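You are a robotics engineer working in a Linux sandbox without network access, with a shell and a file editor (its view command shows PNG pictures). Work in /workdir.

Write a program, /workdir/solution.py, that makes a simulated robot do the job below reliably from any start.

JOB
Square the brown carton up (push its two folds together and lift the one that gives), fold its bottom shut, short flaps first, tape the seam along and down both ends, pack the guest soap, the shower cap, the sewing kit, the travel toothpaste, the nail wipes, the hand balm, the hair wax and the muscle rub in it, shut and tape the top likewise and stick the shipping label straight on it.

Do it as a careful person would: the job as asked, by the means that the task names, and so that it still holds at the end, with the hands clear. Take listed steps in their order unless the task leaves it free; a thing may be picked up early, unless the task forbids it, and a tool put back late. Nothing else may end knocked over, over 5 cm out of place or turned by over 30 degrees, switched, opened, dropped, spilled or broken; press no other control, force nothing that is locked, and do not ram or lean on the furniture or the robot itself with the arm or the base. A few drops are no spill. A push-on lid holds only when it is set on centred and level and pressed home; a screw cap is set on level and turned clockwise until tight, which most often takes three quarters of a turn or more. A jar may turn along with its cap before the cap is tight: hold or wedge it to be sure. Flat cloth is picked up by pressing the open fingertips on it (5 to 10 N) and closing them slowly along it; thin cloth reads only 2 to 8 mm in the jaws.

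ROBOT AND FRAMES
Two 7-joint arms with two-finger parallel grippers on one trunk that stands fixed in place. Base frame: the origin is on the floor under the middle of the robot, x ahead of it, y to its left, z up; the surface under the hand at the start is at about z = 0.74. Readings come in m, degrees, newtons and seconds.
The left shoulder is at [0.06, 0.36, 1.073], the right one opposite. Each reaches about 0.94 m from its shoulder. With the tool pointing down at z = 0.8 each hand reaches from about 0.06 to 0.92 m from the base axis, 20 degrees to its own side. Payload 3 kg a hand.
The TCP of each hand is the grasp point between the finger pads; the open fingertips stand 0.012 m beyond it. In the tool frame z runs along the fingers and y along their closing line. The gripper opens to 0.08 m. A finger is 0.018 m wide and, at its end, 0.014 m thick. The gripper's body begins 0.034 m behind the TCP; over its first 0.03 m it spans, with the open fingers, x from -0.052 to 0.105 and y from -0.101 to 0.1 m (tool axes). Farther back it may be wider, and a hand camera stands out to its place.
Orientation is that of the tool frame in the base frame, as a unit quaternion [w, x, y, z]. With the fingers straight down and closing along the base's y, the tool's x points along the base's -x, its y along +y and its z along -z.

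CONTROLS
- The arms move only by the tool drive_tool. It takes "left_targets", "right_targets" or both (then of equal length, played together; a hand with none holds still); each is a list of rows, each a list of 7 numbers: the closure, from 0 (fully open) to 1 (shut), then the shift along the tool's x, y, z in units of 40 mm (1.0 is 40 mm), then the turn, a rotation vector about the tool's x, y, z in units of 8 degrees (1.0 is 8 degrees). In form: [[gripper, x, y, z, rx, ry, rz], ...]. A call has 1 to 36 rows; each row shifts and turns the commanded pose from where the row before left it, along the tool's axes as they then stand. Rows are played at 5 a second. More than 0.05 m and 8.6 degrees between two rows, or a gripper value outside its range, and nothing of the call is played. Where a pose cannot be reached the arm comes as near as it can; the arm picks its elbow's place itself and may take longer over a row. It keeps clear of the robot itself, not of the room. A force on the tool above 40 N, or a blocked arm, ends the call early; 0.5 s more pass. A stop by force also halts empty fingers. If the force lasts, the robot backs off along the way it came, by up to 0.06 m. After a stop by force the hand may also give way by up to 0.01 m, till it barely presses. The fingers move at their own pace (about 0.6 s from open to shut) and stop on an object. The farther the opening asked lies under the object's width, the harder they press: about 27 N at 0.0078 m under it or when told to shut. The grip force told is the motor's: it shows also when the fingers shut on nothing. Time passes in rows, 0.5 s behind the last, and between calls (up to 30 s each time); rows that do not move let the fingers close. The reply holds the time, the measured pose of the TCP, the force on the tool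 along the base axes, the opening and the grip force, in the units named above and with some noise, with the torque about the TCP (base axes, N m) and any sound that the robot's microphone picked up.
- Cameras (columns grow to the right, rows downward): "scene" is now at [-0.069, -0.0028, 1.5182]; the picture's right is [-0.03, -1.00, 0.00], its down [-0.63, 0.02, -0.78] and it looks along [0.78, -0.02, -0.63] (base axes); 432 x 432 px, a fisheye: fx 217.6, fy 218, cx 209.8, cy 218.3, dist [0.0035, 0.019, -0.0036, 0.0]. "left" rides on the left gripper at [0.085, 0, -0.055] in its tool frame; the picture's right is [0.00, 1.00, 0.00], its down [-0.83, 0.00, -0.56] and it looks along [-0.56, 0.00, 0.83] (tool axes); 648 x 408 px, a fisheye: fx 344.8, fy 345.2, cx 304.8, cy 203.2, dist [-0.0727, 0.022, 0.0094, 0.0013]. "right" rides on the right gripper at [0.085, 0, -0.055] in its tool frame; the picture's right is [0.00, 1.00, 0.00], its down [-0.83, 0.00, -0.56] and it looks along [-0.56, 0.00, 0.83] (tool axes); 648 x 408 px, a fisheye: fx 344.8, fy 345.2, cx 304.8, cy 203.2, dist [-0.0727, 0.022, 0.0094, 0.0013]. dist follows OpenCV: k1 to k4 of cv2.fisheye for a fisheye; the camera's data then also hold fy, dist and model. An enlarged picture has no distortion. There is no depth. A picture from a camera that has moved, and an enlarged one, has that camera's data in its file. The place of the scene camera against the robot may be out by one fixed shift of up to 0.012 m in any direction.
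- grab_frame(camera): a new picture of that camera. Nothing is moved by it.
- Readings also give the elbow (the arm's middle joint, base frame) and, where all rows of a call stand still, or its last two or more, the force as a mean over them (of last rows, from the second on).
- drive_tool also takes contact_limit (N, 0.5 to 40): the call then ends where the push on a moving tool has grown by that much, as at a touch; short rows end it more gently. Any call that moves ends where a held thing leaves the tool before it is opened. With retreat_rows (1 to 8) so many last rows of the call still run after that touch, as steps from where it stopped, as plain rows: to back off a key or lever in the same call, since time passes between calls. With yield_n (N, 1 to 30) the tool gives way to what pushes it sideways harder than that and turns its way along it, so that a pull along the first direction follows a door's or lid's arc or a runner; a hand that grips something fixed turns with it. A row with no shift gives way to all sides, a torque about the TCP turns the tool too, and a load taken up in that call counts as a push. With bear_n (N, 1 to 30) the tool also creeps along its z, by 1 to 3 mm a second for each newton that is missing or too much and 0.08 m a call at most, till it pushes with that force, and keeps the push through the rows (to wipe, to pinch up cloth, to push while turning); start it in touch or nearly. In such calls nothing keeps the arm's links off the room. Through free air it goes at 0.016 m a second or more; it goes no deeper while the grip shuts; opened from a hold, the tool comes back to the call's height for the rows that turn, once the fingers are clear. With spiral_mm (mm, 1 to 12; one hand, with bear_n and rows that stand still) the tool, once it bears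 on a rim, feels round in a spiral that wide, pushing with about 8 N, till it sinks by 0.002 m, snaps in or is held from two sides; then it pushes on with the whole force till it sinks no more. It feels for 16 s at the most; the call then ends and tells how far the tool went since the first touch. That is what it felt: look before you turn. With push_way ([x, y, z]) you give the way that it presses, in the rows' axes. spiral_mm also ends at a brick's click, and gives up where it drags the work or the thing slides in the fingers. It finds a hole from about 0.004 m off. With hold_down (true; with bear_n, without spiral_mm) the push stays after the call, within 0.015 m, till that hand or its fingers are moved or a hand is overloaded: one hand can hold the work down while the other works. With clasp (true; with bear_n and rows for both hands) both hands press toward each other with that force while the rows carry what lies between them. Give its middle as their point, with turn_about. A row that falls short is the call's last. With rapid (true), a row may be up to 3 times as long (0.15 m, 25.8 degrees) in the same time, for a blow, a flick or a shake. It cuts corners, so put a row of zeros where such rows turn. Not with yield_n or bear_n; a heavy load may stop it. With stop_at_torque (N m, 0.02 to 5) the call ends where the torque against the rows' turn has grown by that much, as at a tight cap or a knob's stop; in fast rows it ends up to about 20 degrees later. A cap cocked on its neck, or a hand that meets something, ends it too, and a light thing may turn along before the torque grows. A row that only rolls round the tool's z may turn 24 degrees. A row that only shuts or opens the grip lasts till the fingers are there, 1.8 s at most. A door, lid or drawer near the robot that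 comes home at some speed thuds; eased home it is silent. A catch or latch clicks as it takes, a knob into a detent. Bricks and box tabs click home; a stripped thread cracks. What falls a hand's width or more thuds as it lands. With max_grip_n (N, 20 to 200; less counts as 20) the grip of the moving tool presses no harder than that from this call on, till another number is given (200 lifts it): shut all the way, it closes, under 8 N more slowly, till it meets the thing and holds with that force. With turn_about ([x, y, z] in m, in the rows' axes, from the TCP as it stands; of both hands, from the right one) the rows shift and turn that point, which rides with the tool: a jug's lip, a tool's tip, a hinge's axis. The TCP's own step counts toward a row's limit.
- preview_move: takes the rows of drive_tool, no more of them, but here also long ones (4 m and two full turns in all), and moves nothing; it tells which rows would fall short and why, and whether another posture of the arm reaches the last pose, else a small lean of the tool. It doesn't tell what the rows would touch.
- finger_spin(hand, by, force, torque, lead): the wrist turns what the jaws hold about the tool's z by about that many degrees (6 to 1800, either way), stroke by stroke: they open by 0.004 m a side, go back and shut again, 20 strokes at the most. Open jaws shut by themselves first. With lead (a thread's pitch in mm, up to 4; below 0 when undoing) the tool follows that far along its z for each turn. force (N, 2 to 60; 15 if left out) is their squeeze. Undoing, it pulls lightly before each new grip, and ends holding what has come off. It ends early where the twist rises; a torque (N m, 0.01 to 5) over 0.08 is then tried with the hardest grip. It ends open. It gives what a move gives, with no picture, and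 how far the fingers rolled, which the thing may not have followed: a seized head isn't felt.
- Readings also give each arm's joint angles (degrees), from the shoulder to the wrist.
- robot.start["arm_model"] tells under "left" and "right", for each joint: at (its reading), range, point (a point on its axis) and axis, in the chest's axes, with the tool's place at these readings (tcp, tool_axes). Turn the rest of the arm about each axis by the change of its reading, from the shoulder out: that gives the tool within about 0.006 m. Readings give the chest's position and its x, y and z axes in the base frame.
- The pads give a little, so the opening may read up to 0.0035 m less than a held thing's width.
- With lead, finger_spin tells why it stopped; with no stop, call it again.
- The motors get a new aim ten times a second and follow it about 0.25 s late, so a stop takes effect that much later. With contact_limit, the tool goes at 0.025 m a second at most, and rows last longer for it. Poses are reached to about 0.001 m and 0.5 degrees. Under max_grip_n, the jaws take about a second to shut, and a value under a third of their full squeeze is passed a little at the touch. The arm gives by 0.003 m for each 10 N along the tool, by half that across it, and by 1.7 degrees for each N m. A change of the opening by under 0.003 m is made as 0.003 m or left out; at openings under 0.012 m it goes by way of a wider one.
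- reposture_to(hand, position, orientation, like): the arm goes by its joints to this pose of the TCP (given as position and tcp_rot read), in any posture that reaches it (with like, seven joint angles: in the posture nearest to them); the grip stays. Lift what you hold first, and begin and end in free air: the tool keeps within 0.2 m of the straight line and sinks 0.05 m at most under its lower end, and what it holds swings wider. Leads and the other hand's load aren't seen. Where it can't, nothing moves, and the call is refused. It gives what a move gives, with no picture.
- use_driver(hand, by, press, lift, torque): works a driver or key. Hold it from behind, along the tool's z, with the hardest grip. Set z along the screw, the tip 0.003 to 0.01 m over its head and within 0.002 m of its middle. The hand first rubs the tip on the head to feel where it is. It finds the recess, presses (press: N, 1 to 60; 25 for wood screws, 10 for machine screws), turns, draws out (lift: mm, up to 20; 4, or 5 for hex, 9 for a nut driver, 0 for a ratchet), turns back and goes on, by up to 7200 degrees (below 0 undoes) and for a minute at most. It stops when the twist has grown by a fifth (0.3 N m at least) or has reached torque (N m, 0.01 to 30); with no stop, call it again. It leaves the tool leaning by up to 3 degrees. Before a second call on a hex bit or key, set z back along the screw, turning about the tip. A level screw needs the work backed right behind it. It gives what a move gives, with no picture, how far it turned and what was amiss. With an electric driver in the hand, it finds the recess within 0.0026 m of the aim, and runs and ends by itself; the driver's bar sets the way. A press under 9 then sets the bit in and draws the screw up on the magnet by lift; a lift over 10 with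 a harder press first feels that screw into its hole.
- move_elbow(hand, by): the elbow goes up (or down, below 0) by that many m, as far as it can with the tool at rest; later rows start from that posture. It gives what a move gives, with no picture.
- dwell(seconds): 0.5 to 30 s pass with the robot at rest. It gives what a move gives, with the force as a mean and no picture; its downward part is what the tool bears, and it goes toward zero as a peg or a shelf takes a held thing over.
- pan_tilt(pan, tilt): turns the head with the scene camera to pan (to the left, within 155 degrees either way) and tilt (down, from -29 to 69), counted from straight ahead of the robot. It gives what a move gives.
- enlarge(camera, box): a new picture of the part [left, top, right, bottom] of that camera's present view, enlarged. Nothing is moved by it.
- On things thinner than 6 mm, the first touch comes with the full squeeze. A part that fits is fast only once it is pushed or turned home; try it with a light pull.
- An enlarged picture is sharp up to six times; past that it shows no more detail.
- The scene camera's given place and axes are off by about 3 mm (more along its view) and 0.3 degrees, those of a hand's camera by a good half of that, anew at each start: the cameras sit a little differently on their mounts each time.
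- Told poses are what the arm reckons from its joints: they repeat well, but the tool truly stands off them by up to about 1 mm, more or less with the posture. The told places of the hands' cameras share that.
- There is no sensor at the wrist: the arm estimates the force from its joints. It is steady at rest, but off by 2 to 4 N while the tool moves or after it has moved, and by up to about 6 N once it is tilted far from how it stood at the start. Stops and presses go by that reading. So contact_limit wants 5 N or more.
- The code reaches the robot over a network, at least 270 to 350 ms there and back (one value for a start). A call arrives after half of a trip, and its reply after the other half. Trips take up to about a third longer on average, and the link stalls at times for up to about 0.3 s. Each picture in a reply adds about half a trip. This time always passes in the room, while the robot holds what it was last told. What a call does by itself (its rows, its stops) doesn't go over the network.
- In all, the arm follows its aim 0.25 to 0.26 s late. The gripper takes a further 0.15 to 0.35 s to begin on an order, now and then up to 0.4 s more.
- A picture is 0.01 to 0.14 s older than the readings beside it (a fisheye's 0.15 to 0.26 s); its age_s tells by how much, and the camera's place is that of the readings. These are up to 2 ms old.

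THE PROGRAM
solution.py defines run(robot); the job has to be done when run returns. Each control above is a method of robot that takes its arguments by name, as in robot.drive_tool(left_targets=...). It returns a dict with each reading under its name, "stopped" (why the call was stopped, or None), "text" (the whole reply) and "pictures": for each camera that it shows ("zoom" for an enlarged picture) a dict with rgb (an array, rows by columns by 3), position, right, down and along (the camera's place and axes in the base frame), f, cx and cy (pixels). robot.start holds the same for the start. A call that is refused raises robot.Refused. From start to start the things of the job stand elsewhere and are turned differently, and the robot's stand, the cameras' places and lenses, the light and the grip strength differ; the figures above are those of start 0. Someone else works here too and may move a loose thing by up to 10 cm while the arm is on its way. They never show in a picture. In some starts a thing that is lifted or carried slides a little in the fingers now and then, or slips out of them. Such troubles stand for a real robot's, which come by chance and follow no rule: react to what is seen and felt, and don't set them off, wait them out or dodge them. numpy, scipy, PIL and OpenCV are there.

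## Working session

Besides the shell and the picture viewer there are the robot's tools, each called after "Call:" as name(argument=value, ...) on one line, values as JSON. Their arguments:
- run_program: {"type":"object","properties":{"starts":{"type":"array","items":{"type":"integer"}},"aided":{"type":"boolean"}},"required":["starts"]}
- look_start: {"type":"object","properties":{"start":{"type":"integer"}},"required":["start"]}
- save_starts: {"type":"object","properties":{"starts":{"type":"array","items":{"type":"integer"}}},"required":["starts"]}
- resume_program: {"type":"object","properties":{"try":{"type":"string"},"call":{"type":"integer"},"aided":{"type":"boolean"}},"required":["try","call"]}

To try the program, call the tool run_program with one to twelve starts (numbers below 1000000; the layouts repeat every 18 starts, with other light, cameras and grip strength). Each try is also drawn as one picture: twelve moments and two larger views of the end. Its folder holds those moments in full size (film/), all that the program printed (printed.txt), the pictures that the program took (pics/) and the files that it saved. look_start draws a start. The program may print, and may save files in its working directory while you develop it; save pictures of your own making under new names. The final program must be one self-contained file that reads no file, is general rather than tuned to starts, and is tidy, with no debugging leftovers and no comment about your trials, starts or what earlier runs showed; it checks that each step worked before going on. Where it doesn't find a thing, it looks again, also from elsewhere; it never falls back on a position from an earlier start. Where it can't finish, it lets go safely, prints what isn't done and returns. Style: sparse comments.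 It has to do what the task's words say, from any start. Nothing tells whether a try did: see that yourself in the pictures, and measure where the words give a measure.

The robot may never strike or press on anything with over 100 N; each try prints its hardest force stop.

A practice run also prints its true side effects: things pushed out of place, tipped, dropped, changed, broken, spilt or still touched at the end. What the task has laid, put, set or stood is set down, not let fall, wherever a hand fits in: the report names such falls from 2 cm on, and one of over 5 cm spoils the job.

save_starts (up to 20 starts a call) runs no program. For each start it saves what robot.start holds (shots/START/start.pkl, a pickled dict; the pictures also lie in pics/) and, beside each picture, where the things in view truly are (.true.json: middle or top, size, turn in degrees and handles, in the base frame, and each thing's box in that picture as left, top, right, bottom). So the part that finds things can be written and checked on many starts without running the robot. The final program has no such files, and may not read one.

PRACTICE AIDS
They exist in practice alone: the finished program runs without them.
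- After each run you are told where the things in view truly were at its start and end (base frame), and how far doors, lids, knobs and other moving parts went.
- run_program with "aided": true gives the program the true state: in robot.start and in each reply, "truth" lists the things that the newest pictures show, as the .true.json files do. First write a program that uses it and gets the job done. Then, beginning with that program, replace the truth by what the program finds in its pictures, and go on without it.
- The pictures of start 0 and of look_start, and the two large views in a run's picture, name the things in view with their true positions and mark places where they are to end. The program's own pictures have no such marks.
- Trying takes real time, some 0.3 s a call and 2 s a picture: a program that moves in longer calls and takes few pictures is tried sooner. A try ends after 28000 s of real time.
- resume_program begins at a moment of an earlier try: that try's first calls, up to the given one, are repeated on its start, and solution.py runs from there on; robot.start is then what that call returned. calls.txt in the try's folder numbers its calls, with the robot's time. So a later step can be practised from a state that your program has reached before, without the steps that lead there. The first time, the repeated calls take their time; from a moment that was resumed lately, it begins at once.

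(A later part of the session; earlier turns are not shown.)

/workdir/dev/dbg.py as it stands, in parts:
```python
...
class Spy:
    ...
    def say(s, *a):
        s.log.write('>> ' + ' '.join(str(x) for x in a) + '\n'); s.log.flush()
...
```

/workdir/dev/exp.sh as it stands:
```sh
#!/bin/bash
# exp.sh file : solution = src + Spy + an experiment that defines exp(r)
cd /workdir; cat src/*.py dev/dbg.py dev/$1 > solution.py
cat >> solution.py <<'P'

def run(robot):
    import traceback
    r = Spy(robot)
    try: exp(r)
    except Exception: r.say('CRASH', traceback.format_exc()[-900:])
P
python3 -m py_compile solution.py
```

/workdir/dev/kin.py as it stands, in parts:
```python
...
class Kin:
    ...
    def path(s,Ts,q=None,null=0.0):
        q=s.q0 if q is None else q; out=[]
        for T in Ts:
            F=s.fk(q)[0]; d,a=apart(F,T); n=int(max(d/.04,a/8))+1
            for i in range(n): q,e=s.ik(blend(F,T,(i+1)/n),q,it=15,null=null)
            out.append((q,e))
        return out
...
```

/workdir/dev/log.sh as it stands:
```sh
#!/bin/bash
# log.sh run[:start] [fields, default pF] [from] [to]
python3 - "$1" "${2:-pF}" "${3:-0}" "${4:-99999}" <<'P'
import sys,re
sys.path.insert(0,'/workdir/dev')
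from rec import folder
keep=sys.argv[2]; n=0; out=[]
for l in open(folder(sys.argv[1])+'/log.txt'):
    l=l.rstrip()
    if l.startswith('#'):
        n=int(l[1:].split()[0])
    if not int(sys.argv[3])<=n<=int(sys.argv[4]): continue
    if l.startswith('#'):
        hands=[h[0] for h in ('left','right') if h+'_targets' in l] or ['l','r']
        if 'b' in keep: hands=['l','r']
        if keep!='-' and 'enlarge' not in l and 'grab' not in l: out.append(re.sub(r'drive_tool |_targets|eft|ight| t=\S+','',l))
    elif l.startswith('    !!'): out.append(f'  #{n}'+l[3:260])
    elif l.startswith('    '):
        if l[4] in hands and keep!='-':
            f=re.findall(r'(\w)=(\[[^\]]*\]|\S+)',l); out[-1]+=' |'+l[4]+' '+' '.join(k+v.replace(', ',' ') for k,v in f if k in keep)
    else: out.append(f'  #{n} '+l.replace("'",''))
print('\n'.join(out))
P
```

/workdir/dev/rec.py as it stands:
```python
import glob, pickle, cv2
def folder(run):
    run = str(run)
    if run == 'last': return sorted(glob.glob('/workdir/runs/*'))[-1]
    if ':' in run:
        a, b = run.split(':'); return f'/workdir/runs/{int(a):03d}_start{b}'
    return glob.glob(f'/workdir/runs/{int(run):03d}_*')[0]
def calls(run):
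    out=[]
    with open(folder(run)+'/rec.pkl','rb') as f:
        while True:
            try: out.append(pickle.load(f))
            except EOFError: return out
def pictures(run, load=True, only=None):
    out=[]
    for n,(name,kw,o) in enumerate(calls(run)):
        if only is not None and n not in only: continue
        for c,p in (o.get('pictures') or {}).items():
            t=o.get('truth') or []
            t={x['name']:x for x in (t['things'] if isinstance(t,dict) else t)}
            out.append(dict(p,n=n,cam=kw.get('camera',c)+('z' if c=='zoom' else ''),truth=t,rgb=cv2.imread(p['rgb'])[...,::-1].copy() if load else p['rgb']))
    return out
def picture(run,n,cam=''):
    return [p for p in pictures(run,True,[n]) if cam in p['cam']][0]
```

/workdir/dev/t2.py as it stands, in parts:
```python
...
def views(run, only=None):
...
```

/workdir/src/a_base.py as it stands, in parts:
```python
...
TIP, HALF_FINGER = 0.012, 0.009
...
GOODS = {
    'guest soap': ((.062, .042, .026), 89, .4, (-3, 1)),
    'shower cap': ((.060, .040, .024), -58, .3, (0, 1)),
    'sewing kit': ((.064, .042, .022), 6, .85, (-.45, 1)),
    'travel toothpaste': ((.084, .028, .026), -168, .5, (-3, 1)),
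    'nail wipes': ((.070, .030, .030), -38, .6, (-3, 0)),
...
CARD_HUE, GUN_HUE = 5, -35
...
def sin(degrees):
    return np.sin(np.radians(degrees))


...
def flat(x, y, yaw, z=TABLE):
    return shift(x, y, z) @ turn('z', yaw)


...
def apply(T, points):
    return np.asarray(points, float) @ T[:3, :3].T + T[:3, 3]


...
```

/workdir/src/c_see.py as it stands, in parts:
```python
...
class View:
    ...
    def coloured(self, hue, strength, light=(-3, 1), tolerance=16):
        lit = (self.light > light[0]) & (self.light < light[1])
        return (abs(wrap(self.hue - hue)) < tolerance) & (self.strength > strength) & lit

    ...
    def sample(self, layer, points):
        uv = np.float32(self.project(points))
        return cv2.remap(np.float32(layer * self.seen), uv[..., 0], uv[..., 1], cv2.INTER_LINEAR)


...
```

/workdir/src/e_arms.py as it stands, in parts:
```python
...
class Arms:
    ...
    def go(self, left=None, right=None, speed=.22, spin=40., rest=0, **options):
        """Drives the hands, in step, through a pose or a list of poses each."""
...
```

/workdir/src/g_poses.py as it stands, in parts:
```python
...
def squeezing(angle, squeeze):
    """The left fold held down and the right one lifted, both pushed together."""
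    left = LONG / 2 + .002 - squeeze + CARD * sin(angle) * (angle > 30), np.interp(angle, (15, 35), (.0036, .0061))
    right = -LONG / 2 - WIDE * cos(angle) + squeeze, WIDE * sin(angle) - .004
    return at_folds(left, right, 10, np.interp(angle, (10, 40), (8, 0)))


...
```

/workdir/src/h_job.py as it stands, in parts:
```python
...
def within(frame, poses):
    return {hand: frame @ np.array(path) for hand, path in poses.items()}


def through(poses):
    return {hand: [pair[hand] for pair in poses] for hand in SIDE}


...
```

```bash
cd /workdir; cat dev/dbg.py | head -90; cat dev/show.py; cat > dev/x12.py <<'E'
def exp(r):
    a=Arms(r); a.opening.update(left=.06,right=.06)
    T=flat(.6456,.0344,.9)
    a.aim={h:T@p for h,p in squeezing(35,.003).items()}
    def look(tag):
        r.grab_frame(camera='left'); r.grab_frame(camera='scene'); f=r.fresh
        c=f.get('brown carton') or f.get('brown carton front bottom flap'); w=f.get('brown carton left wall') or f.get('brown carton right wall'); b=f.get('brown carton back wall')
        r.say(tag,'car',c and (c['centre'],c.get('yaw'),c.get('tilt')),'back',b and (b['centre'][1:],b['now']),a.now['left_force'][1:],a.now['right_force'][1:])
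    def squeeze(*steps):
        a.go(**within(T, through([squeezing(*step) for step in steps])), speed=.03, rest=1)
        return a.squeeze()
    look('35')
    for i in range(5):
        squeeze((20,.004),(4,.004),(2.3,-.006)); look('free')
        more = np.clip((34 - squeeze((2.3, .016))) / 2000, 0, .006); look('flat')
        squeeze((2.3, .016 + more), (6, .015 + more), (10, .013 + more), (15, .01), (20, .007), (30, .004), (35, .003)); look('35')
E
dev/exp.sh x12.py
```

```text
import pickle, time, os, sys, glob, shutil
np.set_printoptions(precision=4, suppress=True, linewidth=200)
REPLAY = None
class Spy:
    """development wrapper: logs every call, keeps the truth, replays an earlier try's replies"""
    def __init__(s, robot):
        s._r = robot; s.start = robot.start; s.Refused = robot.Refused; s.n = 0; s.truth = {}; s.fresh = {}; s.log = open('log.txt', 'w'); s.t0 = time.time(); s.t = 0
        s.old, s.upto = (glob.glob(f'/workdir/runs/{REPLAY[0]}*')[0], REPLAY[1]) if REPLAY else (None, 0)
        os.makedirs('p', exist_ok=True); s.rec = open('rec.pkl', 'wb'); s.past = []
        if s.old:
            with open(s.old + '/rec.pkl', 'rb') as f:
                s.past = [pickle.load(f) for _ in range(s.upto + 1)]
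            s.start = s._full(s.past[0][2])
        s._keep('start', {}, s.start, s.past[0][2] if s.old else None); s._take(s.start)
    def _full(s, o):
        o = dict(o)
        if o.get('pictures'):
            o['pictures'] = {c: dict(p, rgb=cv2.imread(glob.glob(p['rgb'])[0])[..., ::-1].copy()) for c, p in o['pictures'].items()}
        return o
    def _keep(s, name, kw, o, thin=None):
        if thin is None:
            thin = dict(o)
            if o.get('pictures'):
                thin['pictures'] = {}
                for c, p in o['pictures'].items():
                    cv2.imwrite(f'p/{s.n:03d}_{c}.png', p['rgb'][..., ::-1], [cv2.IMWRITE_PNG_COMPRESSION, 1])
                    thin['pictures'][c] = dict(p, rgb=s._home() + f'/p/{s.n:03d}_{c}.png')
        pickle.dump((name, kw, thin), s.rec); s.rec.flush()
    def _home(s):
        return os.getcwd()
    def _take(s, o):
        t = o.get('truth')
        if t:
            s.fresh = {x['name']: x for x in (t['things'] if isinstance(t, dict) else t)}
            s.truth.update(s.fresh)
    def __getattr__(s, name):
        f = getattr(s._r, name)
        def call(**kw):
            s.n += 1
            if s.n <= s.upto:
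                name0, kw0, thin = s.past[s.n]; o = s._full(thin)
                if name0 != name: raise RuntimeError(f'replay mismatch at {s.n}: {name0} vs {name}')
                if repr(kw0) != repr(kw): s.say('REPLAY DIFFERS at', s.n)
                s._keep(name0, kw0, o, thin)
            else:
                o = f(**kw); s._keep(name, kw, o)
            if o.get('pictures'): s._take(o)
            s.t = o.get('t', s.t)
            line = f"#{s.n} t={s.t} {name} " + ' '.join(f"{k}={len(v) if 'targets' in k else v}" for k, v in kw.items())
            if 'left_position' in o:
                for h in ('left', 'right'):
                    w_, x_, y_, z_ = o[h+'_tcp_rot']; Z = Rotation.from_quat([x_, y_, z_, w_]).as_matrix()[:, 2]
                    line += f"\n    {h[0]} p={o[h+'_position']} z={np.round(Z,2).tolist()} F={o[h+'_force']} M={o[h+'_ft_torque']} w={o[h+'_width']} g={o[h+'_gripper_force']} q={o[h+'_joint angles']}"
                known = ('stops so far', 't:', 'left_', 'right_', 'chest', 'head', 'left joints', 'right joints')
                extra = [l for l in o['text'].split('\n') if not l.startswith(known)]
                if extra or o['stopped']: line += f"\n    !! " + ' | '.join(extra)
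            s.log.write(line + '\n'); s.log.flush()
            return o
        return call
    def say(s, *a):
        s.log.write('>> ' + ' '.join(str(x) for x in a) + '\n'); s.log.flush()
    def parts(s):
        short = lambda k: k.replace('brown carton ', '').replace(' flap', '').replace('bottom', 'B').replace('top', 'T')
        s.say({short(k): v['now'] for k, v in s.fresh.items() if 'now' in v}, {k[-6:]: (v.get('centre'), v.get('yaw'), v.get('tilt')) for k, v in s.fresh.items() if k in ('brown carton',)})
import sys, cv2, numpy as np, glob, os, pickle
# show.py run cols size numbers|ranges|patterns   -> /tmp/a.png
sys.path.insert(0, os.path.dirname(__file__))
from rec import pictures
run=sys.argv[1]; cols=int(sys.argv[2]); size=int(sys.argv[3])
P=pictures(run, False); fs=[]
for pat in sys.argv[4:] or ['']:
    if pat.isdigit(): fs+=[p for p in P if p['n']==int(pat)]
    elif '-' in pat and pat.replace('-','').isdigit():
        lo,hi=map(int,pat.split('-')); fs+=[p for p in P if lo<=p['n']<=hi]
    else: fs+=[p for p in P if pat in p['cam']]
if os.path.exists('/tmp/a.png'): os.remove('/tmp/a.png')
ims=[]
for p in fs:
    im=cv2.imread(p['rgb'])
    if p['down'][2]>0.05: im=cv2.rotate(im,cv2.ROTATE_180)
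    s=size/im.shape[1]
    im=cv2.resize(im,None,fx=s,fy=s,interpolation=cv2.INTER_AREA if s<1 else cv2.INTER_CUBIC)
    cv2.putText(im,f"{p['n']} {p['cam']}",(3,14),0,0.45,(0,255,255),1); ims.append(im)
rows=[]
for i in range(0,len(ims),cols):
    h=max(m.shape[0] for m in ims[i:i+cols]); R=np.zeros((h,size*cols,3),np.uint8)
    for k,m in enumerate(ims[i:i+cols]): R[:m.shape[0],k*size:k*size+m.shape[1]]=m[:,:size]
    rows.append(R)
cv2.imwrite('/tmp/a.png',np.vstack(rows)); print(len(ims))
```

Call:
resume_program(try="078_start49", call=77, aided=true)

```text
start 49: the program ran to its end; ended at 242 s after 47 calls; force stops 0; side effects: parcel left is still touched; parcel right is still touched; picture: runs/085_start49/film.png
truly, at the start (base frame, m): brown carton middle [0.672, -0.016, 0.742], turned -73.0 degrees; guest soap middle [0.849, 0.225, 0.753], turned 156.0 degrees; brown carton inside top [0.629, -0.029, 0.818], turned -73.0 degrees; shower cap middle [0.693, 0.197, 0.752], turned 118.0 degrees; sewing kit middle [0.907, -0.118, 0.751], turned 102.0 degrees; travel toothpaste middle [0.842, 0.075, 0.753], turned 1.0 degrees; nail wipes middle [0.945, 0.362, 0.755], turned -87.0 degrees; hand balm middle [0.609, 0.327, 0.758], turned -157.0 degrees; hair wax middle [0.786, 0.331, 0.758], turned 55.0 degrees; muscle rub middle [0.589, 0.177, 0.758], turned 53.0 degrees; shipping label middle [0.835, -0.528, 0.815], turned -102.0 degrees; brown carton back bottom flap middle [0.629, -0.185, 0.751], turned to 0.0 degrees (shut 90.0, open 0.0); brown carton back wall middle [0.714, -0.16, 0.751], turned to 178.0 degrees (shut 90.0, open 0.0); brown carton back top flap middle [0.8, -0.134, 0.751], turned to 0.0 degrees (shut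 90.0, open 0.0); brown carton front bottom flap middle [0.587, -0.041, 0.742], turned to 0.0 degrees (shut 90.0, open 0.0); brown carton left bottom flap middle [0.58, -0.007, 0.748], turned to 0.0 degrees (shut 90.0, open 0.0)
truly, at the end (base frame, m): guest soap middle [0.849, 0.225, 0.753], turned 156.0 degrees; brown carton inside top [0.601, 0.038, 0.827], turned -89.0 degrees; shower cap middle [0.702, 0.371, 0.752], turned 120.0 degrees; sewing kit middle [0.688, -0.552, 0.751], turned 30.0 degrees; hand balm middle [0.609, 0.327, 0.758], turned -157.0 degrees; muscle rub middle [0.676, 0.286, 0.758], turned 68.0 degrees; shipping label middle [0.835, -0.528, 0.815], turned -102.0 degrees; brown carton left wall middle [0.644, 0.085, 0.792], turned to 34.1 degrees (shut 90.0, open 0.0); brown carton right bottom flap middle [0.563, -0.138, 0.805], turned to 0.1 degrees (shut 90.0, open 0.0); brown carton left top flap middle [0.729, 0.086, 0.792], turned to 0.0 degrees (shut 90.0, open 0.0); brown carton left bottom flap middle [0.559, 0.084, 0.793], turned to 0.0 degrees (shut 90.0, open 0.0); brown carton back wall middle [0.647, -0.085, 0.846], turned to 145.9 degrees (shut 90.0, open 0.0); brown carton front bottom flap middle [0.556, 0.032, 0.751], turned to 0.1 degrees (shut 90.0, open 0.0); brown carton back top flap middle [0.736, -0.083, 0.846], turned to 0.0 degrees (shut 90.0, open 0.0); brown carton back bottom flap middle [0.558, -0.086, 0.847], turned to 0.0 degrees (shut 90.0, open 0.0); red tape gun middle [0.709, -0.359, 0.769], turned 3.0 degrees
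truly, parts that move: brown carton back bottom flap turns from 90 (shut) to 0 (open) degrees: 0 at the start, 0 to 0 on the way, 0 at the end; brown carton back wall turns from 90 (shut) to 0 (open) degrees: 178 at the start, 143.6 to 178 on the way, 145.9 at the end; brown carton back top flap turns from 90 (shut) to 0 (open) degrees: 0 at the start, 0 to 0 on the way, 0 at the end; brown carton front bottom flap turns from 90 (shut) to 0 (open) degrees: 0 at the start, 0 to 0.2 on the way, 0.1 at the end; brown carton left bottom flap turns from 90 (shut) to 0 (open) degrees: 0 at the start, 0 to 0 on the way, 0 at the end; brown carton left wall turns from 90 (shut) to 0 (open) degrees: 36.2 at the start, 6 to 36.4 on the way, 34.1 at the end; brown carton left top flap turns from 90 (shut) to 0 (open) degrees: 0 at the start, 0 to 0 on the way, 0 at the end; brown carton right bottom flap turns from 90 (shut) to 0 (open) degrees: 0.1 at the start, 0.1 to 0.1 on the way, 0.1 at the end
```

```bash
cd /workdir; grep '>>' runs/085_start49/log.txt | cut -c1-200; python3 dev/show.py 085:49 3 430 left
```

```text
>> 35 car ([0.555, 0.036, 0.747], None, None) back ([-0.086, 0.834], 143.6) [2.9, -0.5] [-4.1, -0.1]
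>> free car ([0.555, 0.034, 0.742], None, None) back ([-0.113, 0.761], 174.0) [-1.5, 0.2] [1.1, 0.7]
>> flat car ([0.557, 0.035, 0.742], None, None) back ([-0.113, 0.761], 173.9) [29.9, 3.0] [-29.8, 3.2]
>> 35 car ([0.556, 0.034, 0.747], None, None) back ([-0.085, 0.838], 145.8) [2.9, -0.2] [-2.9, -0.3]
>> free car ([0.556, 0.034, 0.742], None, None) back ([-0.113, 0.766], 172.4) [-0.7, 0.8] [1.0, 0.3]
>> flat car ([0.558, 0.035, 0.742], None, None) back ([-0.113, 0.766], 172.3) [28.8, 2.4] [-30.0, 3.8]
>> 35 car ([0.556, 0.033, 0.748], None, None) back ([-0.085, 0.841], 145.2) [2.1, -0.9] [-3.0, 0.5]
>> free car ([0.556, 0.034, 0.742], None, None) back ([-0.113, 0.769], 171.1) [-1.6, -0.2] [1.7, 1.1]
>> flat car ([0.558, 0.035, 0.742], None, None) back ([-0.112, 0.77], 170.7) [29.4, 3.8] [-28.8, 4.8]
>> 35 car ([0.556, 0.033, 0.749], None, None) back ([-0.085, 0.843], 145.6) [2.1, -0.8] [-2.5, 0.6]
>> free car ([0.556, 0.033, 0.742], None, None) back ([-0.113, 0.771], 170.2) [-0.1, 2.0] [1.3, 0.5]
>> flat car ([0.558, 0.034, 0.742], None, None) back ([-0.112, 0.772], 169.7) [31.2, 5.2] [-29.4, 5.6]
>> 35 car ([0.556, 0.032, 0.749], None, None) back ([-0.085, 0.845], 145.5) [2.2, 0.3] [-2.1, 0.8]
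>> free car ([0.556, 0.033, 0.742], None, None) back ([-0.113, 0.774], 169.1) [-0.7, -0.7] [2.1, 0.8]
>> flat car ([0.558, 0.034, 0.742], None, None) back ([-0.112, 0.775], 168.7) [33.5, 5.8] [-29.3, 5.9]
>> 35 car ([0.556, 0.032, 0.751], None, None) back ([-0.085, 0.846], 145.9) [1.7, 0.9] [-1.5, 0.5]
16
```

View /tmp/a.png

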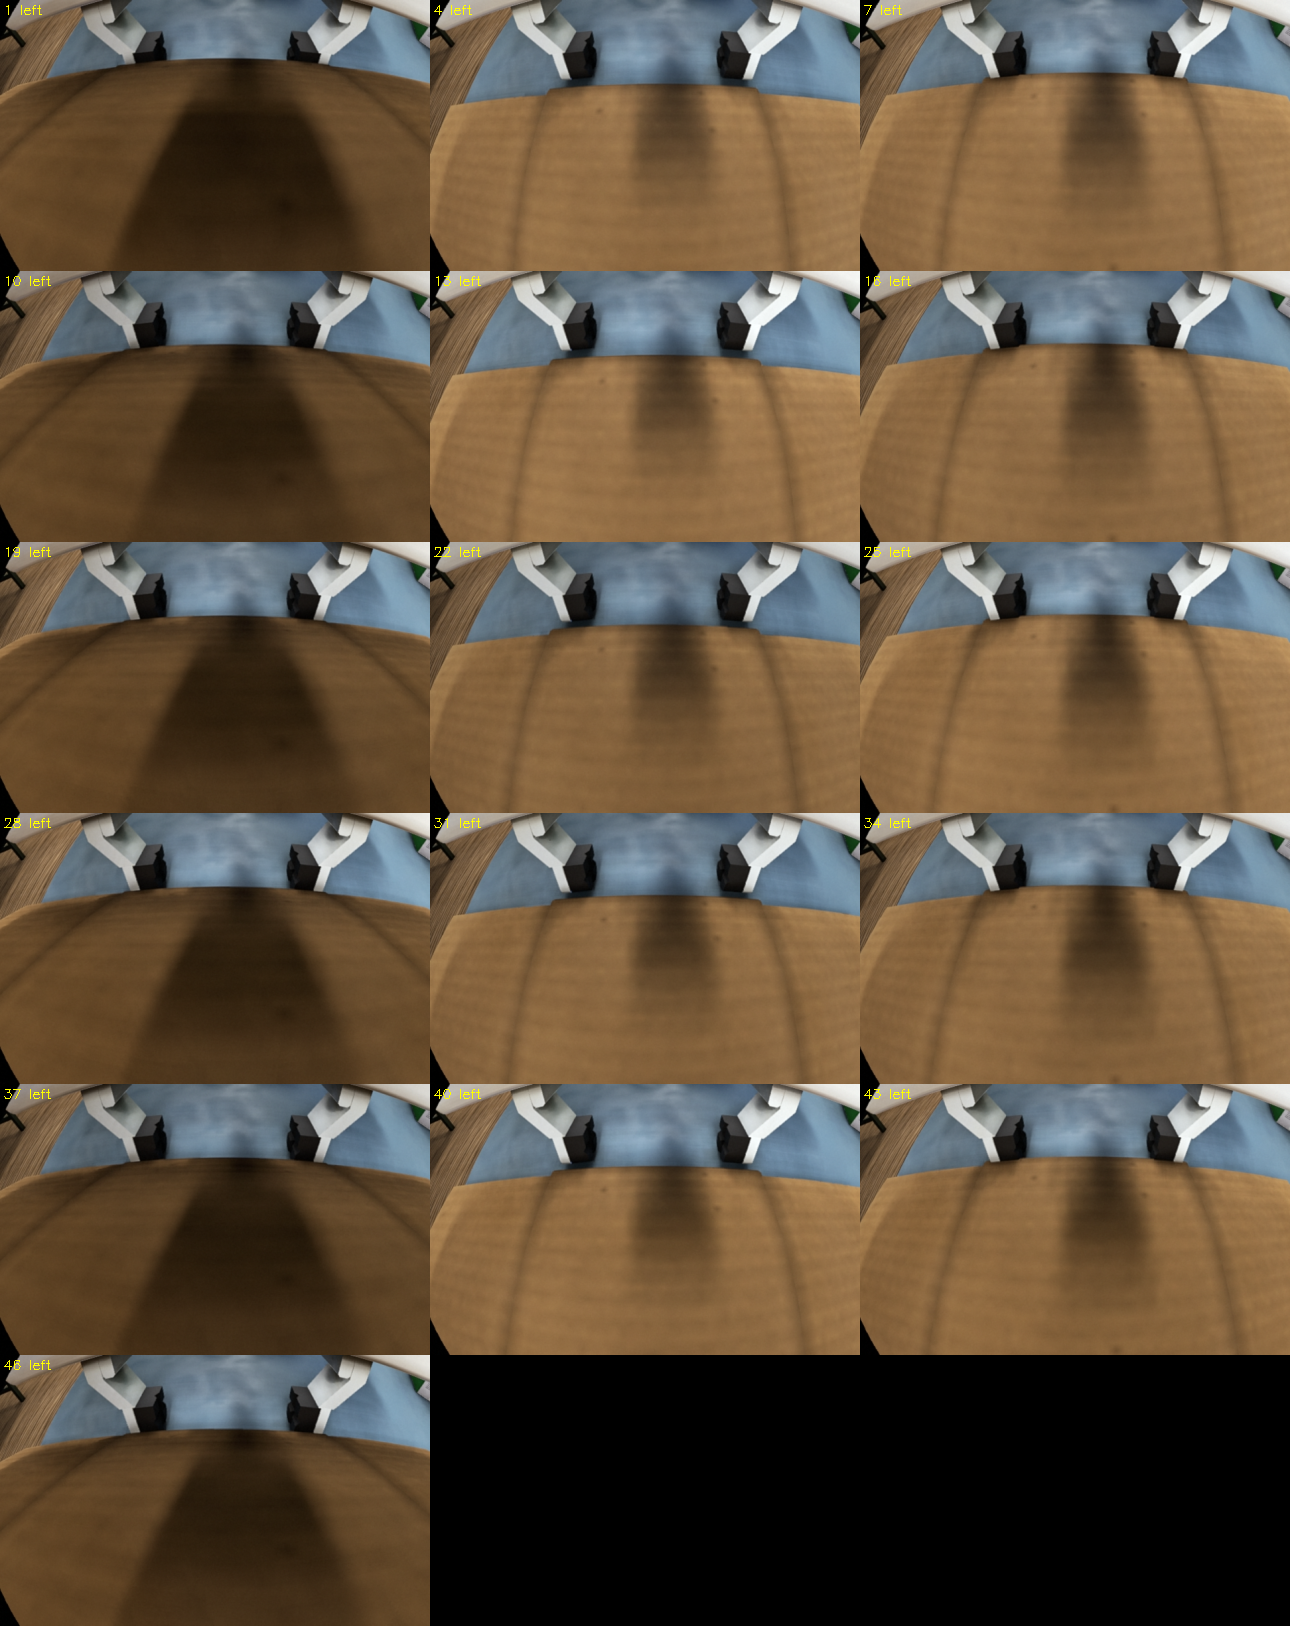

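```bash
cd /workdir; cat > dev/x12.py <<'E'
def exp(r):
    a=Arms(r); a.opening.update(left=.06,right=.06)
    T=flat(.6456,.0344,.9)
    a.aim={h:T@p for h,p in squeezing(2.3,.016).items()}
    def look(tag):
        a.go(**a.aim)
        r.grab_frame(camera='left'); r.grab_frame(camera='scene'); f=r.fresh
        c=f.get('brown carton') or f.get('brown carton front bottom flap'); w=f.get('brown carton left wall') or f.get('brown carton right wall'); b=f.get('brown carton back wall')
        r.say(tag,'car',c and (c['centre'],c.get('yaw'),c.get('tilt')),'back',b and (b['centre'][1:],b['now']),a.now['left_force'][1:],a.now['right_force'][1:])
    def squeeze(*steps):
        a.go(**within(T, through([squeezing(*step) for step in steps])), speed=.03, rest=1)
        return a.squeeze()
    look('flat')
    for i in range(14):
        squeeze((2.3,-.006))
        T=flat(.6456,.0344+.002*np.sin(i*2.4),.9+.7*np.sin(i*1.3))
        squeeze((2.3,-.006))
        squeeze((2.3, .016)); look('flat')
E
dev/exp.sh x12.py
```

```text
(no output)
```

Call:
resume_program(try="078_start49", call=76, aided=true)

```text
start 49: the program ran to its end; ended at 267 s after 87 calls; force stops 0; side effects: parcel is still touched; parcel right is still touched; parcel back is still touched; parcel left is still touched; picture: runs/086_start49/film.png
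truly, at the start (base frame, m): brown carton middle [0.672, -0.016, 0.742], turned -73.0 degrees; guest soap middle [0.849, 0.225, 0.753], turned 156.0 degrees; brown carton inside top [0.629, -0.029, 0.818], turned -73.0 degrees; shower cap middle [0.693, 0.197, 0.752], turned 118.0 degrees; sewing kit middle [0.907, -0.118, 0.751], turned 102.0 degrees; travel toothpaste middle [0.842, 0.075, 0.753], turned 1.0 degrees; nail wipes middle [0.945, 0.362, 0.755], turned -87.0 degrees; hand balm middle [0.609, 0.327, 0.758], turned -157.0 degrees; hair wax middle [0.786, 0.331, 0.758], turned 55.0 degrees; muscle rub middle [0.589, 0.177, 0.758], turned 53.0 degrees; shipping label middle [0.835, -0.528, 0.815], turned -102.0 degrees; brown carton back bottom flap middle [0.629, -0.185, 0.751], turned to 0.0 degrees (shut 90.0, open 0.0); brown carton back wall middle [0.714, -0.16, 0.751], turned to 178.0 degrees (shut 90.0, open 0.0); brown carton back top flap middle [0.8, -0.134, 0.751], turned to 0.0 degrees (shut 90.0, open 0.0); brown carton front bottom flap middle [0.587, -0.041, 0.742], turned to 0.0 degrees (shut 90.0, open 0.0); brown carton left bottom flap middle [0.58, -0.007, 0.748], turned to 0.0 degrees (shut 90.0, open 0.0)
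truly, at the end (base frame, m): guest soap middle [0.849, 0.225, 0.753], turned 156.0 degrees; brown carton inside top [0.604, 0.035, 0.819], turned -89.0 degrees; shower cap middle [0.702, 0.371, 0.752], turned 120.0 degrees; sewing kit middle [0.688, -0.552, 0.751], turned 30.0 degrees; hand balm middle [0.609, 0.327, 0.758], turned -157.0 degrees; muscle rub middle [0.676, 0.286, 0.758], turned 68.0 degrees; brown carton left wall middle [0.648, 0.071, 0.749], turned to 2.0 degrees (shut 90.0, open 0.0); brown carton back wall middle [0.65, -0.114, 0.751], turned to 178.0 degrees (shut 90.0, open 0.0); brown carton left bottom flap middle [0.563, 0.07, 0.749], turned to 0.0 degrees (shut 90.0, open 0.0); brown carton left top flap middle [0.733, 0.072, 0.749], turned to 0.0 degrees (shut 90.0, open 0.0); brown carton back bottom flap middle [0.561, -0.115, 0.751], turned to 0.0 degrees (shut 90.0, open 0.0); brown carton back top flap middle [0.739, -0.113, 0.751], turned to 0.0 degrees (shut 90.0, open 0.0); brown carton front bottom flap middle [0.56, 0.035, 0.742], turned to 0.1 degrees (shut 90.0, open 0.0); red tape gun middle [0.709, -0.359, 0.769], turned 3.0 degrees
truly, parts that move: brown carton back bottom flap turns from 90 (shut) to 0 (open) degrees: 0 at the start, 0 to 0 on the way, 0 at the end; brown carton back wall turns from 90 (shut) to 0 (open) degrees: 178 at the start, 177.6 to 178 on the way, 178 at the end; brown carton back top flap turns from 90 (shut) to 0 (open) degrees: 0 at the start, 0 to 0 on the way, 0 at the end; brown carton front bottom flap turns from 90 (shut) to 0 (open) degrees: 0 at the start, 0 to 0.1 on the way, 0.1 at the end; brown carton left bottom flap turns from 90 (shut) to 0 (open) degrees: 0 at the start, 0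 to 0 on the way, 0 at the end; brown carton left wall turns from 90 (shut) to 0 (open) degrees: 2 at the start, 2 to 2.4 on the way, 2 at the end; brown carton left top flap turns from 90 (shut) to 0 (open) degrees: 0 at the start, 0 to 0 on the way, 0 at the end
```

```bash
cd /workdir; grep '>>' runs/086_start49/log.txt | cut -c1-200; cat > dev/t17.py <<'E'
from t2 import *
for run in sys.argv[1:]:
  for v in views(run):
    if v.hand!='left': continue
    hs=np.arange(0,.02,.001)
    pts=np.array([[(HALF_FINGER,y,TIP-h) for y in np.linspace(-.02,.02,9)] for h in hs])
    c=v.sample(v.coloured(CARD_HUE,.3),apply(v.T,pts)).mean(1)
    print(v.n,round(c.sum(),1),c.round(1))
E
cd dev; python3 t17.py 086:49
```

```text
>> flat car ([0.557, 0.035, 0.746], None, None) back ([-0.114, 0.752], 177.6) [27.5, 2.1] [-25.3, 1.6]
>> flat car ([0.556, 0.035, 0.743], None, None) back ([-0.114, 0.75], 178.0) [28.6, 2.1] [-26.5, 2.9]
>> flat car ([0.555, 0.035, 0.742], None, None) back ([-0.113, 0.751], 178.0) [28.9, 4.1] [-27.8, 5.0]
>> flat car ([0.554, 0.032, 0.742], None, None) back ([-0.116, 0.751], 178.0) [27.0, 1.9] [-26.5, 3.4]
>> flat car ([0.558, 0.037, 0.742], None, None) back ([-0.112, 0.751], 178.0) [26.9, 1.2] [-27.8, 3.4]
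>> flat car ([0.559, 0.036, 0.743], None, None) back ([-0.114, 0.751], 178.0) [27.4, 1.6] [-27.8, 3.4]
>> flat car ([0.557, 0.034, 0.742], None, None) back ([-0.115, 0.751], 178.0) [27.6, 2.3] [-27.0, 5.0]
>> flat car ([0.554, 0.035, 0.742], None, None) back ([-0.112, 0.751], 178.0) [29.3, 3.8] [-27.3, 2.4]
>> flat car ([0.554, 0.033, 0.742], None, None) back ([-0.116, 0.751], 178.0) [29.2, 2.0] [-26.9, 4.0]
>> flat car ([0.558, 0.036, 0.742], None, None) back ([-0.113, 0.751], 178.0) [28.9, 1.7] [-27.5, 1.9]
>> flat car ([0.558, 0.037, 0.743], None, None) back ([-0.113, 0.751], 178.0) [26.8, 1.9] [-27.7, 2.2]
>> flat car ([0.557, 0.032, 0.743], None, None) back ([-0.116, 0.751], 178.0) [28.9, 2.4] [-27.6, 3.4]
>> flat car ([0.556, 0.036, 0.742], None, None) back ([-0.112, 0.751], 178.0) [27.9, 3.2] [-26.4, 3.3]
>> flat car ([0.557, 0.034, 0.743], None, None) back ([-0.115, 0.751], 178.0) [27.6, 3.1] [-26.0, 2.7]
>> flat car ([0.56, 0.035, 0.742], None, None) back ([-0.114, 0.751], 178.0) [29.7, 1.7] [-25.5, 1.0]
2 10.9 [1.  1.  1.  1.  1.  1.  1.  1.  1.  1.  0.9 0.  0.  0.  0.  0.  0.  0.  0.  0. ]
8 5.0 [1. 1. 1. 1. 1. 0. 0. 0. 0. 0. 0. 0. 0. 0. 0. 0. 0. 0. 0. 0.]
14 3.0 [1. 1. 1. 0. 0. 0. 0. 0. 0. 0. 0. 0. 0. 0. 0. 0. 0. 0. 0. 0.]
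20 3.7 [1.  1.  1.  0.7 0.  0.  0.  0.  0.  0.  0.  0.  0.  0.  0.  0.  0.  0.  0.  0. ]
26 4.0 [1. 1. 1. 1. 0. 0. 0. 0. 0. 0. 0. 0. 0. 0. 0. 0. 0. 0. 0. 0.]
32 4.8 [1.  1.  1.  1.  0.8 0.  0.  0.  0.  0.  0.  0.  0.  0.  0.  0.  0.  0.  0.  0. ]
38 4.0 [1. 1. 1. 1. 0. 0. 0. 0. 0. 0. 0. 0. 0. 0. 0. 0. 0. 0. 0. 0.]
44 4.0 [1. 1. 1. 1. 0. 0. 0. 0. 0. 0. 0. 0. 0. 0. 0. 0. 0. 0. 0. 0.]
50 3.5 [1.  1.  1.  0.5 0.  0.  0.  0.  0.  0.  0.  0.  0.  0.  0.  0.  0.  0.  0.  0. ]
56 4.2 [1.  1.  1.  1.  0.2 0.  0.  0.  0.  0.  0.  0.  0.  0.  0.  0.  0.  0.  0.  0. ]
62 5.0 [1. 1. 1. 1. 1. 0. 0. 0. 0. 0. 0. 0. 0. 0. 0. 0. 0. 0. 0. 0.]
68 5.0 [1. 1. 1. 1. 1. 0. 0. 0. 0. 0. 0. 0. 0. 0. 0. 0. 0. 0. 0. 0.]
74 3.2 [1.  1.  1.  0.2 0.  0.  0.  0.  0.  0.  0.  0.  0.  0.  0.  0.  0.  0.  0.  0. ]
80 4.5 [1.  1.  1.  1.  0.5 0.  0.  0.  0.  0.  0.  0.  0.  0.  0.  0.  0.  0.  0.  0. ]
86 4.4 [1.  1.  1.  1.  0.4 0.  0.  0.  0.  0.  0.  0.  0.  0.  0.  0.  0.  0.  0.  0. ]
```

```bash
cd /workdir; cat dev/ed.py; dev/log.sh 078:66 pFw 205 290 | grep -v '^#.*l=1[0-9] r=1[0-9]' | cut -c1-210 | grep -A8 'put_in' | grep -v 'grab\|reposture' | cut -c1-150 | tail -75; grep -ho 'let fall[^;]*;\|[a-z ]*was let fall [0-9]* cm' runs/07[4678]_*/*.txt | sort | uniq -c; ls runs/078_start66
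```

```text
import os
def edit(p,*pairs):
    p=os.path.join('/workdir',p); s=open(p).read()
    for a,b in pairs:
        assert a in s,a
        s=s.replace(a,b)
    open(p,'w').write(s)
  #210 >> == put_in travel toothpaste t=485.7
#211 r=26 |r p[0.5005 -0.45 1.0509] F[-1.2 -0.8 0.7] w0.0524
#212 l=17 |l p[0.7871 0.2128 0.827] F[-0.1 1.6 -1.0] w0.0532
#214 l=4 |l p[0.7879 0.2115 0.7974] F[0.7 0.5 1.0] w0.0532
#215 l=1 contact_limit=12 |l p[0.7873 0.2117 0.7677] F[0.4 0.4 -0.3] w0.0532
  #215 >> at travel toothpaste left lean 0 (-0.3 1.8 0.0)
#216 l=4 |l p[0.7873 0.2118 0.7675] F[1.1 0.6 -0.5] w0.0267
#217 l=4 |l p[0.7876 0.2124 0.9133] F[0.7 0.6 -0.6] w0.0267
#218 l=13 |l p[0.6908 -0.0284 0.9596] F[1.1 1.6 -1.5] w0.0267
--
  #222 >> == put_in shower cap t=517.1
#223 l=11 |l p[0.8787 0.1381 0.8251] F[0.3 1.8 -1.1] w0.0637
#225 l=4 |l p[0.8774 0.1377 0.7967] F[0.8 1.5 -1.6] w0.0637
#226 l=1 contact_limit=12 |l p[0.8776 0.137 0.7656] F[1.3 0.4 -1.4] w0.0637
  #226 >> at shower cap left lean 25 (-4.3 1.5 0.3)
#227 l=4 |l p[0.8775 0.1371 0.7654] F[1.5 0.3 -1.3] w0.0385
#228 l=3 |l p[0.877 0.1371 0.8923] F[1.0 1.9 -0.8] w0.0385
#229 l=8 |l p[0.6965 -0.0244 0.9595] F[0.6 1.4 -0.3] w0.0385
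#230 l=3 |l p[0.6965 -0.0233 0.888] F[-0.2 0.8 -0.2] w0.0385
--
  #233 >> == put_in nail wipes t=540.4
#234 l=21 |l p[0.7518 0.3246 0.8313] F[-0.6 1.3 1.2] w0.0545
#236 l=4 |l p[0.7548 0.3244 0.8021] F[0.8 2.2 0.4] w0.0545
#237 l=1 contact_limit=12 |l p[0.7538 0.3248 0.7715] F[-0.4 0.5 1.2] w0.0545
  #237 >> at nail wipes left lean 0 (0.9 1.5 -0.1)
#238 l=4 |l p[0.7539 0.3248 0.7716] F[-0.4 0.7 1.2] w0.0286
#239 l=2 |l p[0.7538 0.3243 0.821] F[0.2 0.1 -2.9] w0.0286
#240 l=12 |l p[0.5965 -0.0276 0.9605] F[0.2 1.3 -1.0] w0.0286
#241 l=3 |l p[0.5969 -0.0277 0.8886] F[-1.2 0.7 -0.2] w0.0286
--
  #244 >> == put_in hand balm t=565.5
#245 l=25 |l p[0.5778 0.3299 0.8316] F[0.7 0.4 -0.1] w0.0636
#247 l=4 |l p[0.5814 0.3276 0.8012] F[-1.2 0.3 -0.1] w0.0636
#248 l=1 contact_limit=12 |l p[0.581 0.3277 0.7718] F[-0.5 0.4 0.6] w0.0636
  #248 >> at hand balm left lean 0 (-1.0 0.9 0.0)
#249 l=4 |l p[0.5808 0.3277 0.7715] F[-0.8 0.7 0.3] w0.0391
#250 l=2 |l p[0.5808 0.3277 0.8274] F[0.2 0.8 -1.7] w0.0391
#251 l=10 |l p[0.6961 0.0216 0.9181] F[0.7 0.8 -0.7] w0.0391
#252 l=2 |l p[0.6964 0.0226 0.889] F[0.5 2.0 -0.3] w0.0391
--
  #255 >> == put_in hair wax t=590.8
#256 l=12 |l p[0.837 0.2995 0.8319] F[0.8 1.2 0.7] w0.064
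#258 l=4 |l p[0.8365 0.2999 0.8021] F[0.3 1.7 0.0] w0.064
#259 l=1 contact_limit=12 |l p[0.836 0.2998 0.7727] F[-0.1 0.4 0.8] w0.064
  #259 >> at hair wax left lean 0 (-1.6 1.7 -0.0)
#260 l=4 |l p[0.8361 0.2998 0.7727] F[0.2 0.5 0.9] w0.0381
#261 l=2 |l p[0.836 0.3 0.8213] F[-1.5 -0.2 -1.6] w0.0381
#262 l=10 |l p[0.6482 0.0211 0.9193] F[-0.7 2.0 -0.8] w0.0381
#263 l=2 |l p[0.6482 0.0228 0.889] F[-1.6 0.4 -1.3] w0.0381
--
  #266 >> == put_in muscle rub t=614.0
#267 l=11 |l p[0.6498 0.3009 0.8328] F[-0.2 0.0 -2.3] w0.0641
#269 l=4 |l p[0.649 0.3015 0.8026] F[0.0 -0.3 1.0] w0.0641
#270 l=1 contact_limit=12 |l p[0.6493 0.3008 0.7724] F[1.4 1.1 2.2] w0.0641
  #270 >> at muscle rub left lean 0 (-1.6 1.0 -0.0)
#271 l=4 |l p[0.6493 0.301 0.7724] F[1.2 0.4 1.6] w0.0379
#272 l=2 |l p[0.6487 0.3014 0.8215] F[1.0 1.2 -2.6] w0.0379
#273 l=19 |l p[0.5918 0.0233 0.9602] F[0.8 0.8 -0.3] w0.0379
#274 l=3 |l p[0.5916 0.023 0.8884] F[0.4 0.3 0.1] w0.0379
calls.txt
film
film.png
log.txt
p
pics
printed.txt
rec.pkl
solution.py
```

```bash
cd /workdir; for r in 078:66 078:51 078:68 077:46 077:47 077:63; do echo $r; dev/log.sh $r pF | grep -A14 'put_in' | grep 'put_in\|contact_limit' | awk '/put_in/{n=$5" "$6;c=0;next}{c++; if(c==2) printf "%s %s %s %s | ", n,$5,$6,$7}'; echo; done; dev/log.sh 078:66 pFw 252 254 | cut -c1-250; python3 - <<'E'
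import sys; sys.path.insert(0,'/workdir/dev')
from t2 import *
for run in ('078:66','078:51','077:46'):
    C=calls(run); T={}
    for n,(k,kw,o) in enumerate(C):
        if n>300: break
        t=o.get('truth') or []; T.update({x['name']:x for x in (t['things'] if isinstance(t,dict) else t)})
    print(run,[(g[-4:],T[g]['centre'],T[g].get('tilt')) for g in GOODS])
E
```

```text
078:66
guest soap p[0.6519 -0.0236 0.8141] | sewing kit p[0.5904 -0.024 0.8143] | travel toothpaste p[0.6911 -0.0281 0.813] | shower cap p[0.6983 -0.0245 0.8184] | nail wipes p[0.5971 -0.0284 0.8142] | hand balm p[0.6972 0.0223 0.8275] | hair wax p[0.6488 0.0222 0.8146] | muscle rub p[0.5914 0.0224 0.8143] | 
078:51
guest soap p[0.6511 -0.0243 0.8133] | shower cap p[0.6968 -0.025 0.8137] | sewing kit p[0.5914 -0.0228 0.8141] | travel toothpaste p[0.6909 -0.0286 0.8131] | nail wipes p[0.5963 -0.0277 0.8128] | hand balm p[0.6965 0.021 0.8136] | hair wax p[0.65 0.0218 0.8138] | muscle rub p[0.5923 0.0228 0.8131] | 
078:68
guest soap p[0.6487 -0.0274 0.8138] | shower cap p[0.6944 -0.0281 0.8138] | sewing kit p[0.5877 -0.0257 0.8145] | travel toothpaste p[0.688 -0.0309 0.814] | nail wipes p[0.5936 -0.0291 0.8137] | hand balm p[0.6939 0.0188 0.8141] | hair wax p[0.6463 0.0203 0.8141] | muscle rub p[0.5905 0.0218 0.8135] | 
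077:46
guest soap p[0.6513 -0.0222 0.8137] | shower cap p[0.6963 -0.0218 0.8139] | sewing kit p[0.5901 -0.021 0.8142] | travel toothpaste p[0.6905 -0.0263 0.8131] | nail wipes p[0.596 -0.0252 0.8136] | hand balm p[0.6953 0.0243 0.8146] | hair wax p[0.6491 0.0241 0.8141] | muscle rub p[0.5918 0.026 0.8136] | 
077:47
guest soap p[0.6763 -0.0008 0.8138] | shower cap p[0.7208 -0.0056 0.8142] | sewing kit p[0.6153 0.0057 0.814] | travel toothpaste p[0.7148 -0.0087 0.8146] | nail wipes p[0.6216 0.0003 0.8132] | hand balm p[0.7247 0.0409 0.8143] | hair wax p[0.6784 0.0454 0.8153] | muscle rub p[0.6214 0.0501 0.8143] | 
077:63
guest soap p[0.6739 -0.0279 0.8141] | shower cap p[0.7193 -0.0346 0.8134] | sewing kit p[0.6141 -0.0213 0.8133] | travel toothpaste p[0.7126 -0.0372 0.814] | nail wipes p[0.6175 -0.0252 0.8135] | hand balm p[0.7227 0.0119 0.8146] | hair wax p[0.6763 0.0185 0.8141] | muscle rub p[0.6197 0.0256 0.8135] | 
#252 l=2 |l p[0.6964 0.0226 0.889] F[0.5 2.0 -0.3] w0.0391
#253 l=2 contact_limit=12 |l p[0.6972 0.0223 0.8275] F[0.6 1.1 0.6] w0.0391
  #253 !! stopped in row 2 (left hand): the force on the tool changed by as much as was asked; the commanded pose now lies on the row's line, as far along as the tool got
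#254 l=4 |l p[0.6958 0.0222 0.828] F[0.6 0.2 -0.5] w0.051
078:66 [('soap', [0.646, -0.024, 0.756], 0), (' cap', [0.721, -0.026, 0.793], 22), (' kit', [0.574, -0.025, 0.758], 0), ('aste', [0.698, -0.028, 0.775], 22), ('ipes', [0.595, -0.028, 0.784], 0), ('balm', [0.696, 0.023, 0.765], 0), (' wax', [0.65, 0.023, 0.762], 0), (' rub', [0.59, 0.023, 0.765], 0)]
078:51 [('soap', [0.645, -0.026, 0.756], 0), (' cap', [0.717, -0.027, 0.759], 0), (' kit', [0.572, -0.023, 0.758], 0), ('aste', [0.693, -0.031, 0.784], 0), ('ipes', [0.594, -0.029, 0.784], 0), ('balm', [0.699, 0.021, 0.765], 0), (' wax', [0.651, 0.021, 0.762], 0), (' rub', [0.592, 0.022, 0.765], 0)]
077:46 [('soap', [0.647, -0.021, 0.756], 0), (' cap', [0.717, -0.021, 0.759], 0), (' kit', [0.572, -0.02, 0.758], 0), ('aste', [0.69, -0.026, 0.784], 0), ('ipes', [0.594, -0.025, 0.784], 0), ('balm', [0.697, 0.025, 0.765], 0), (' wax', [0.65, 0.024, 0.762], 0), (' rub', [0.848, 0.143, 0.758], 0)]
```

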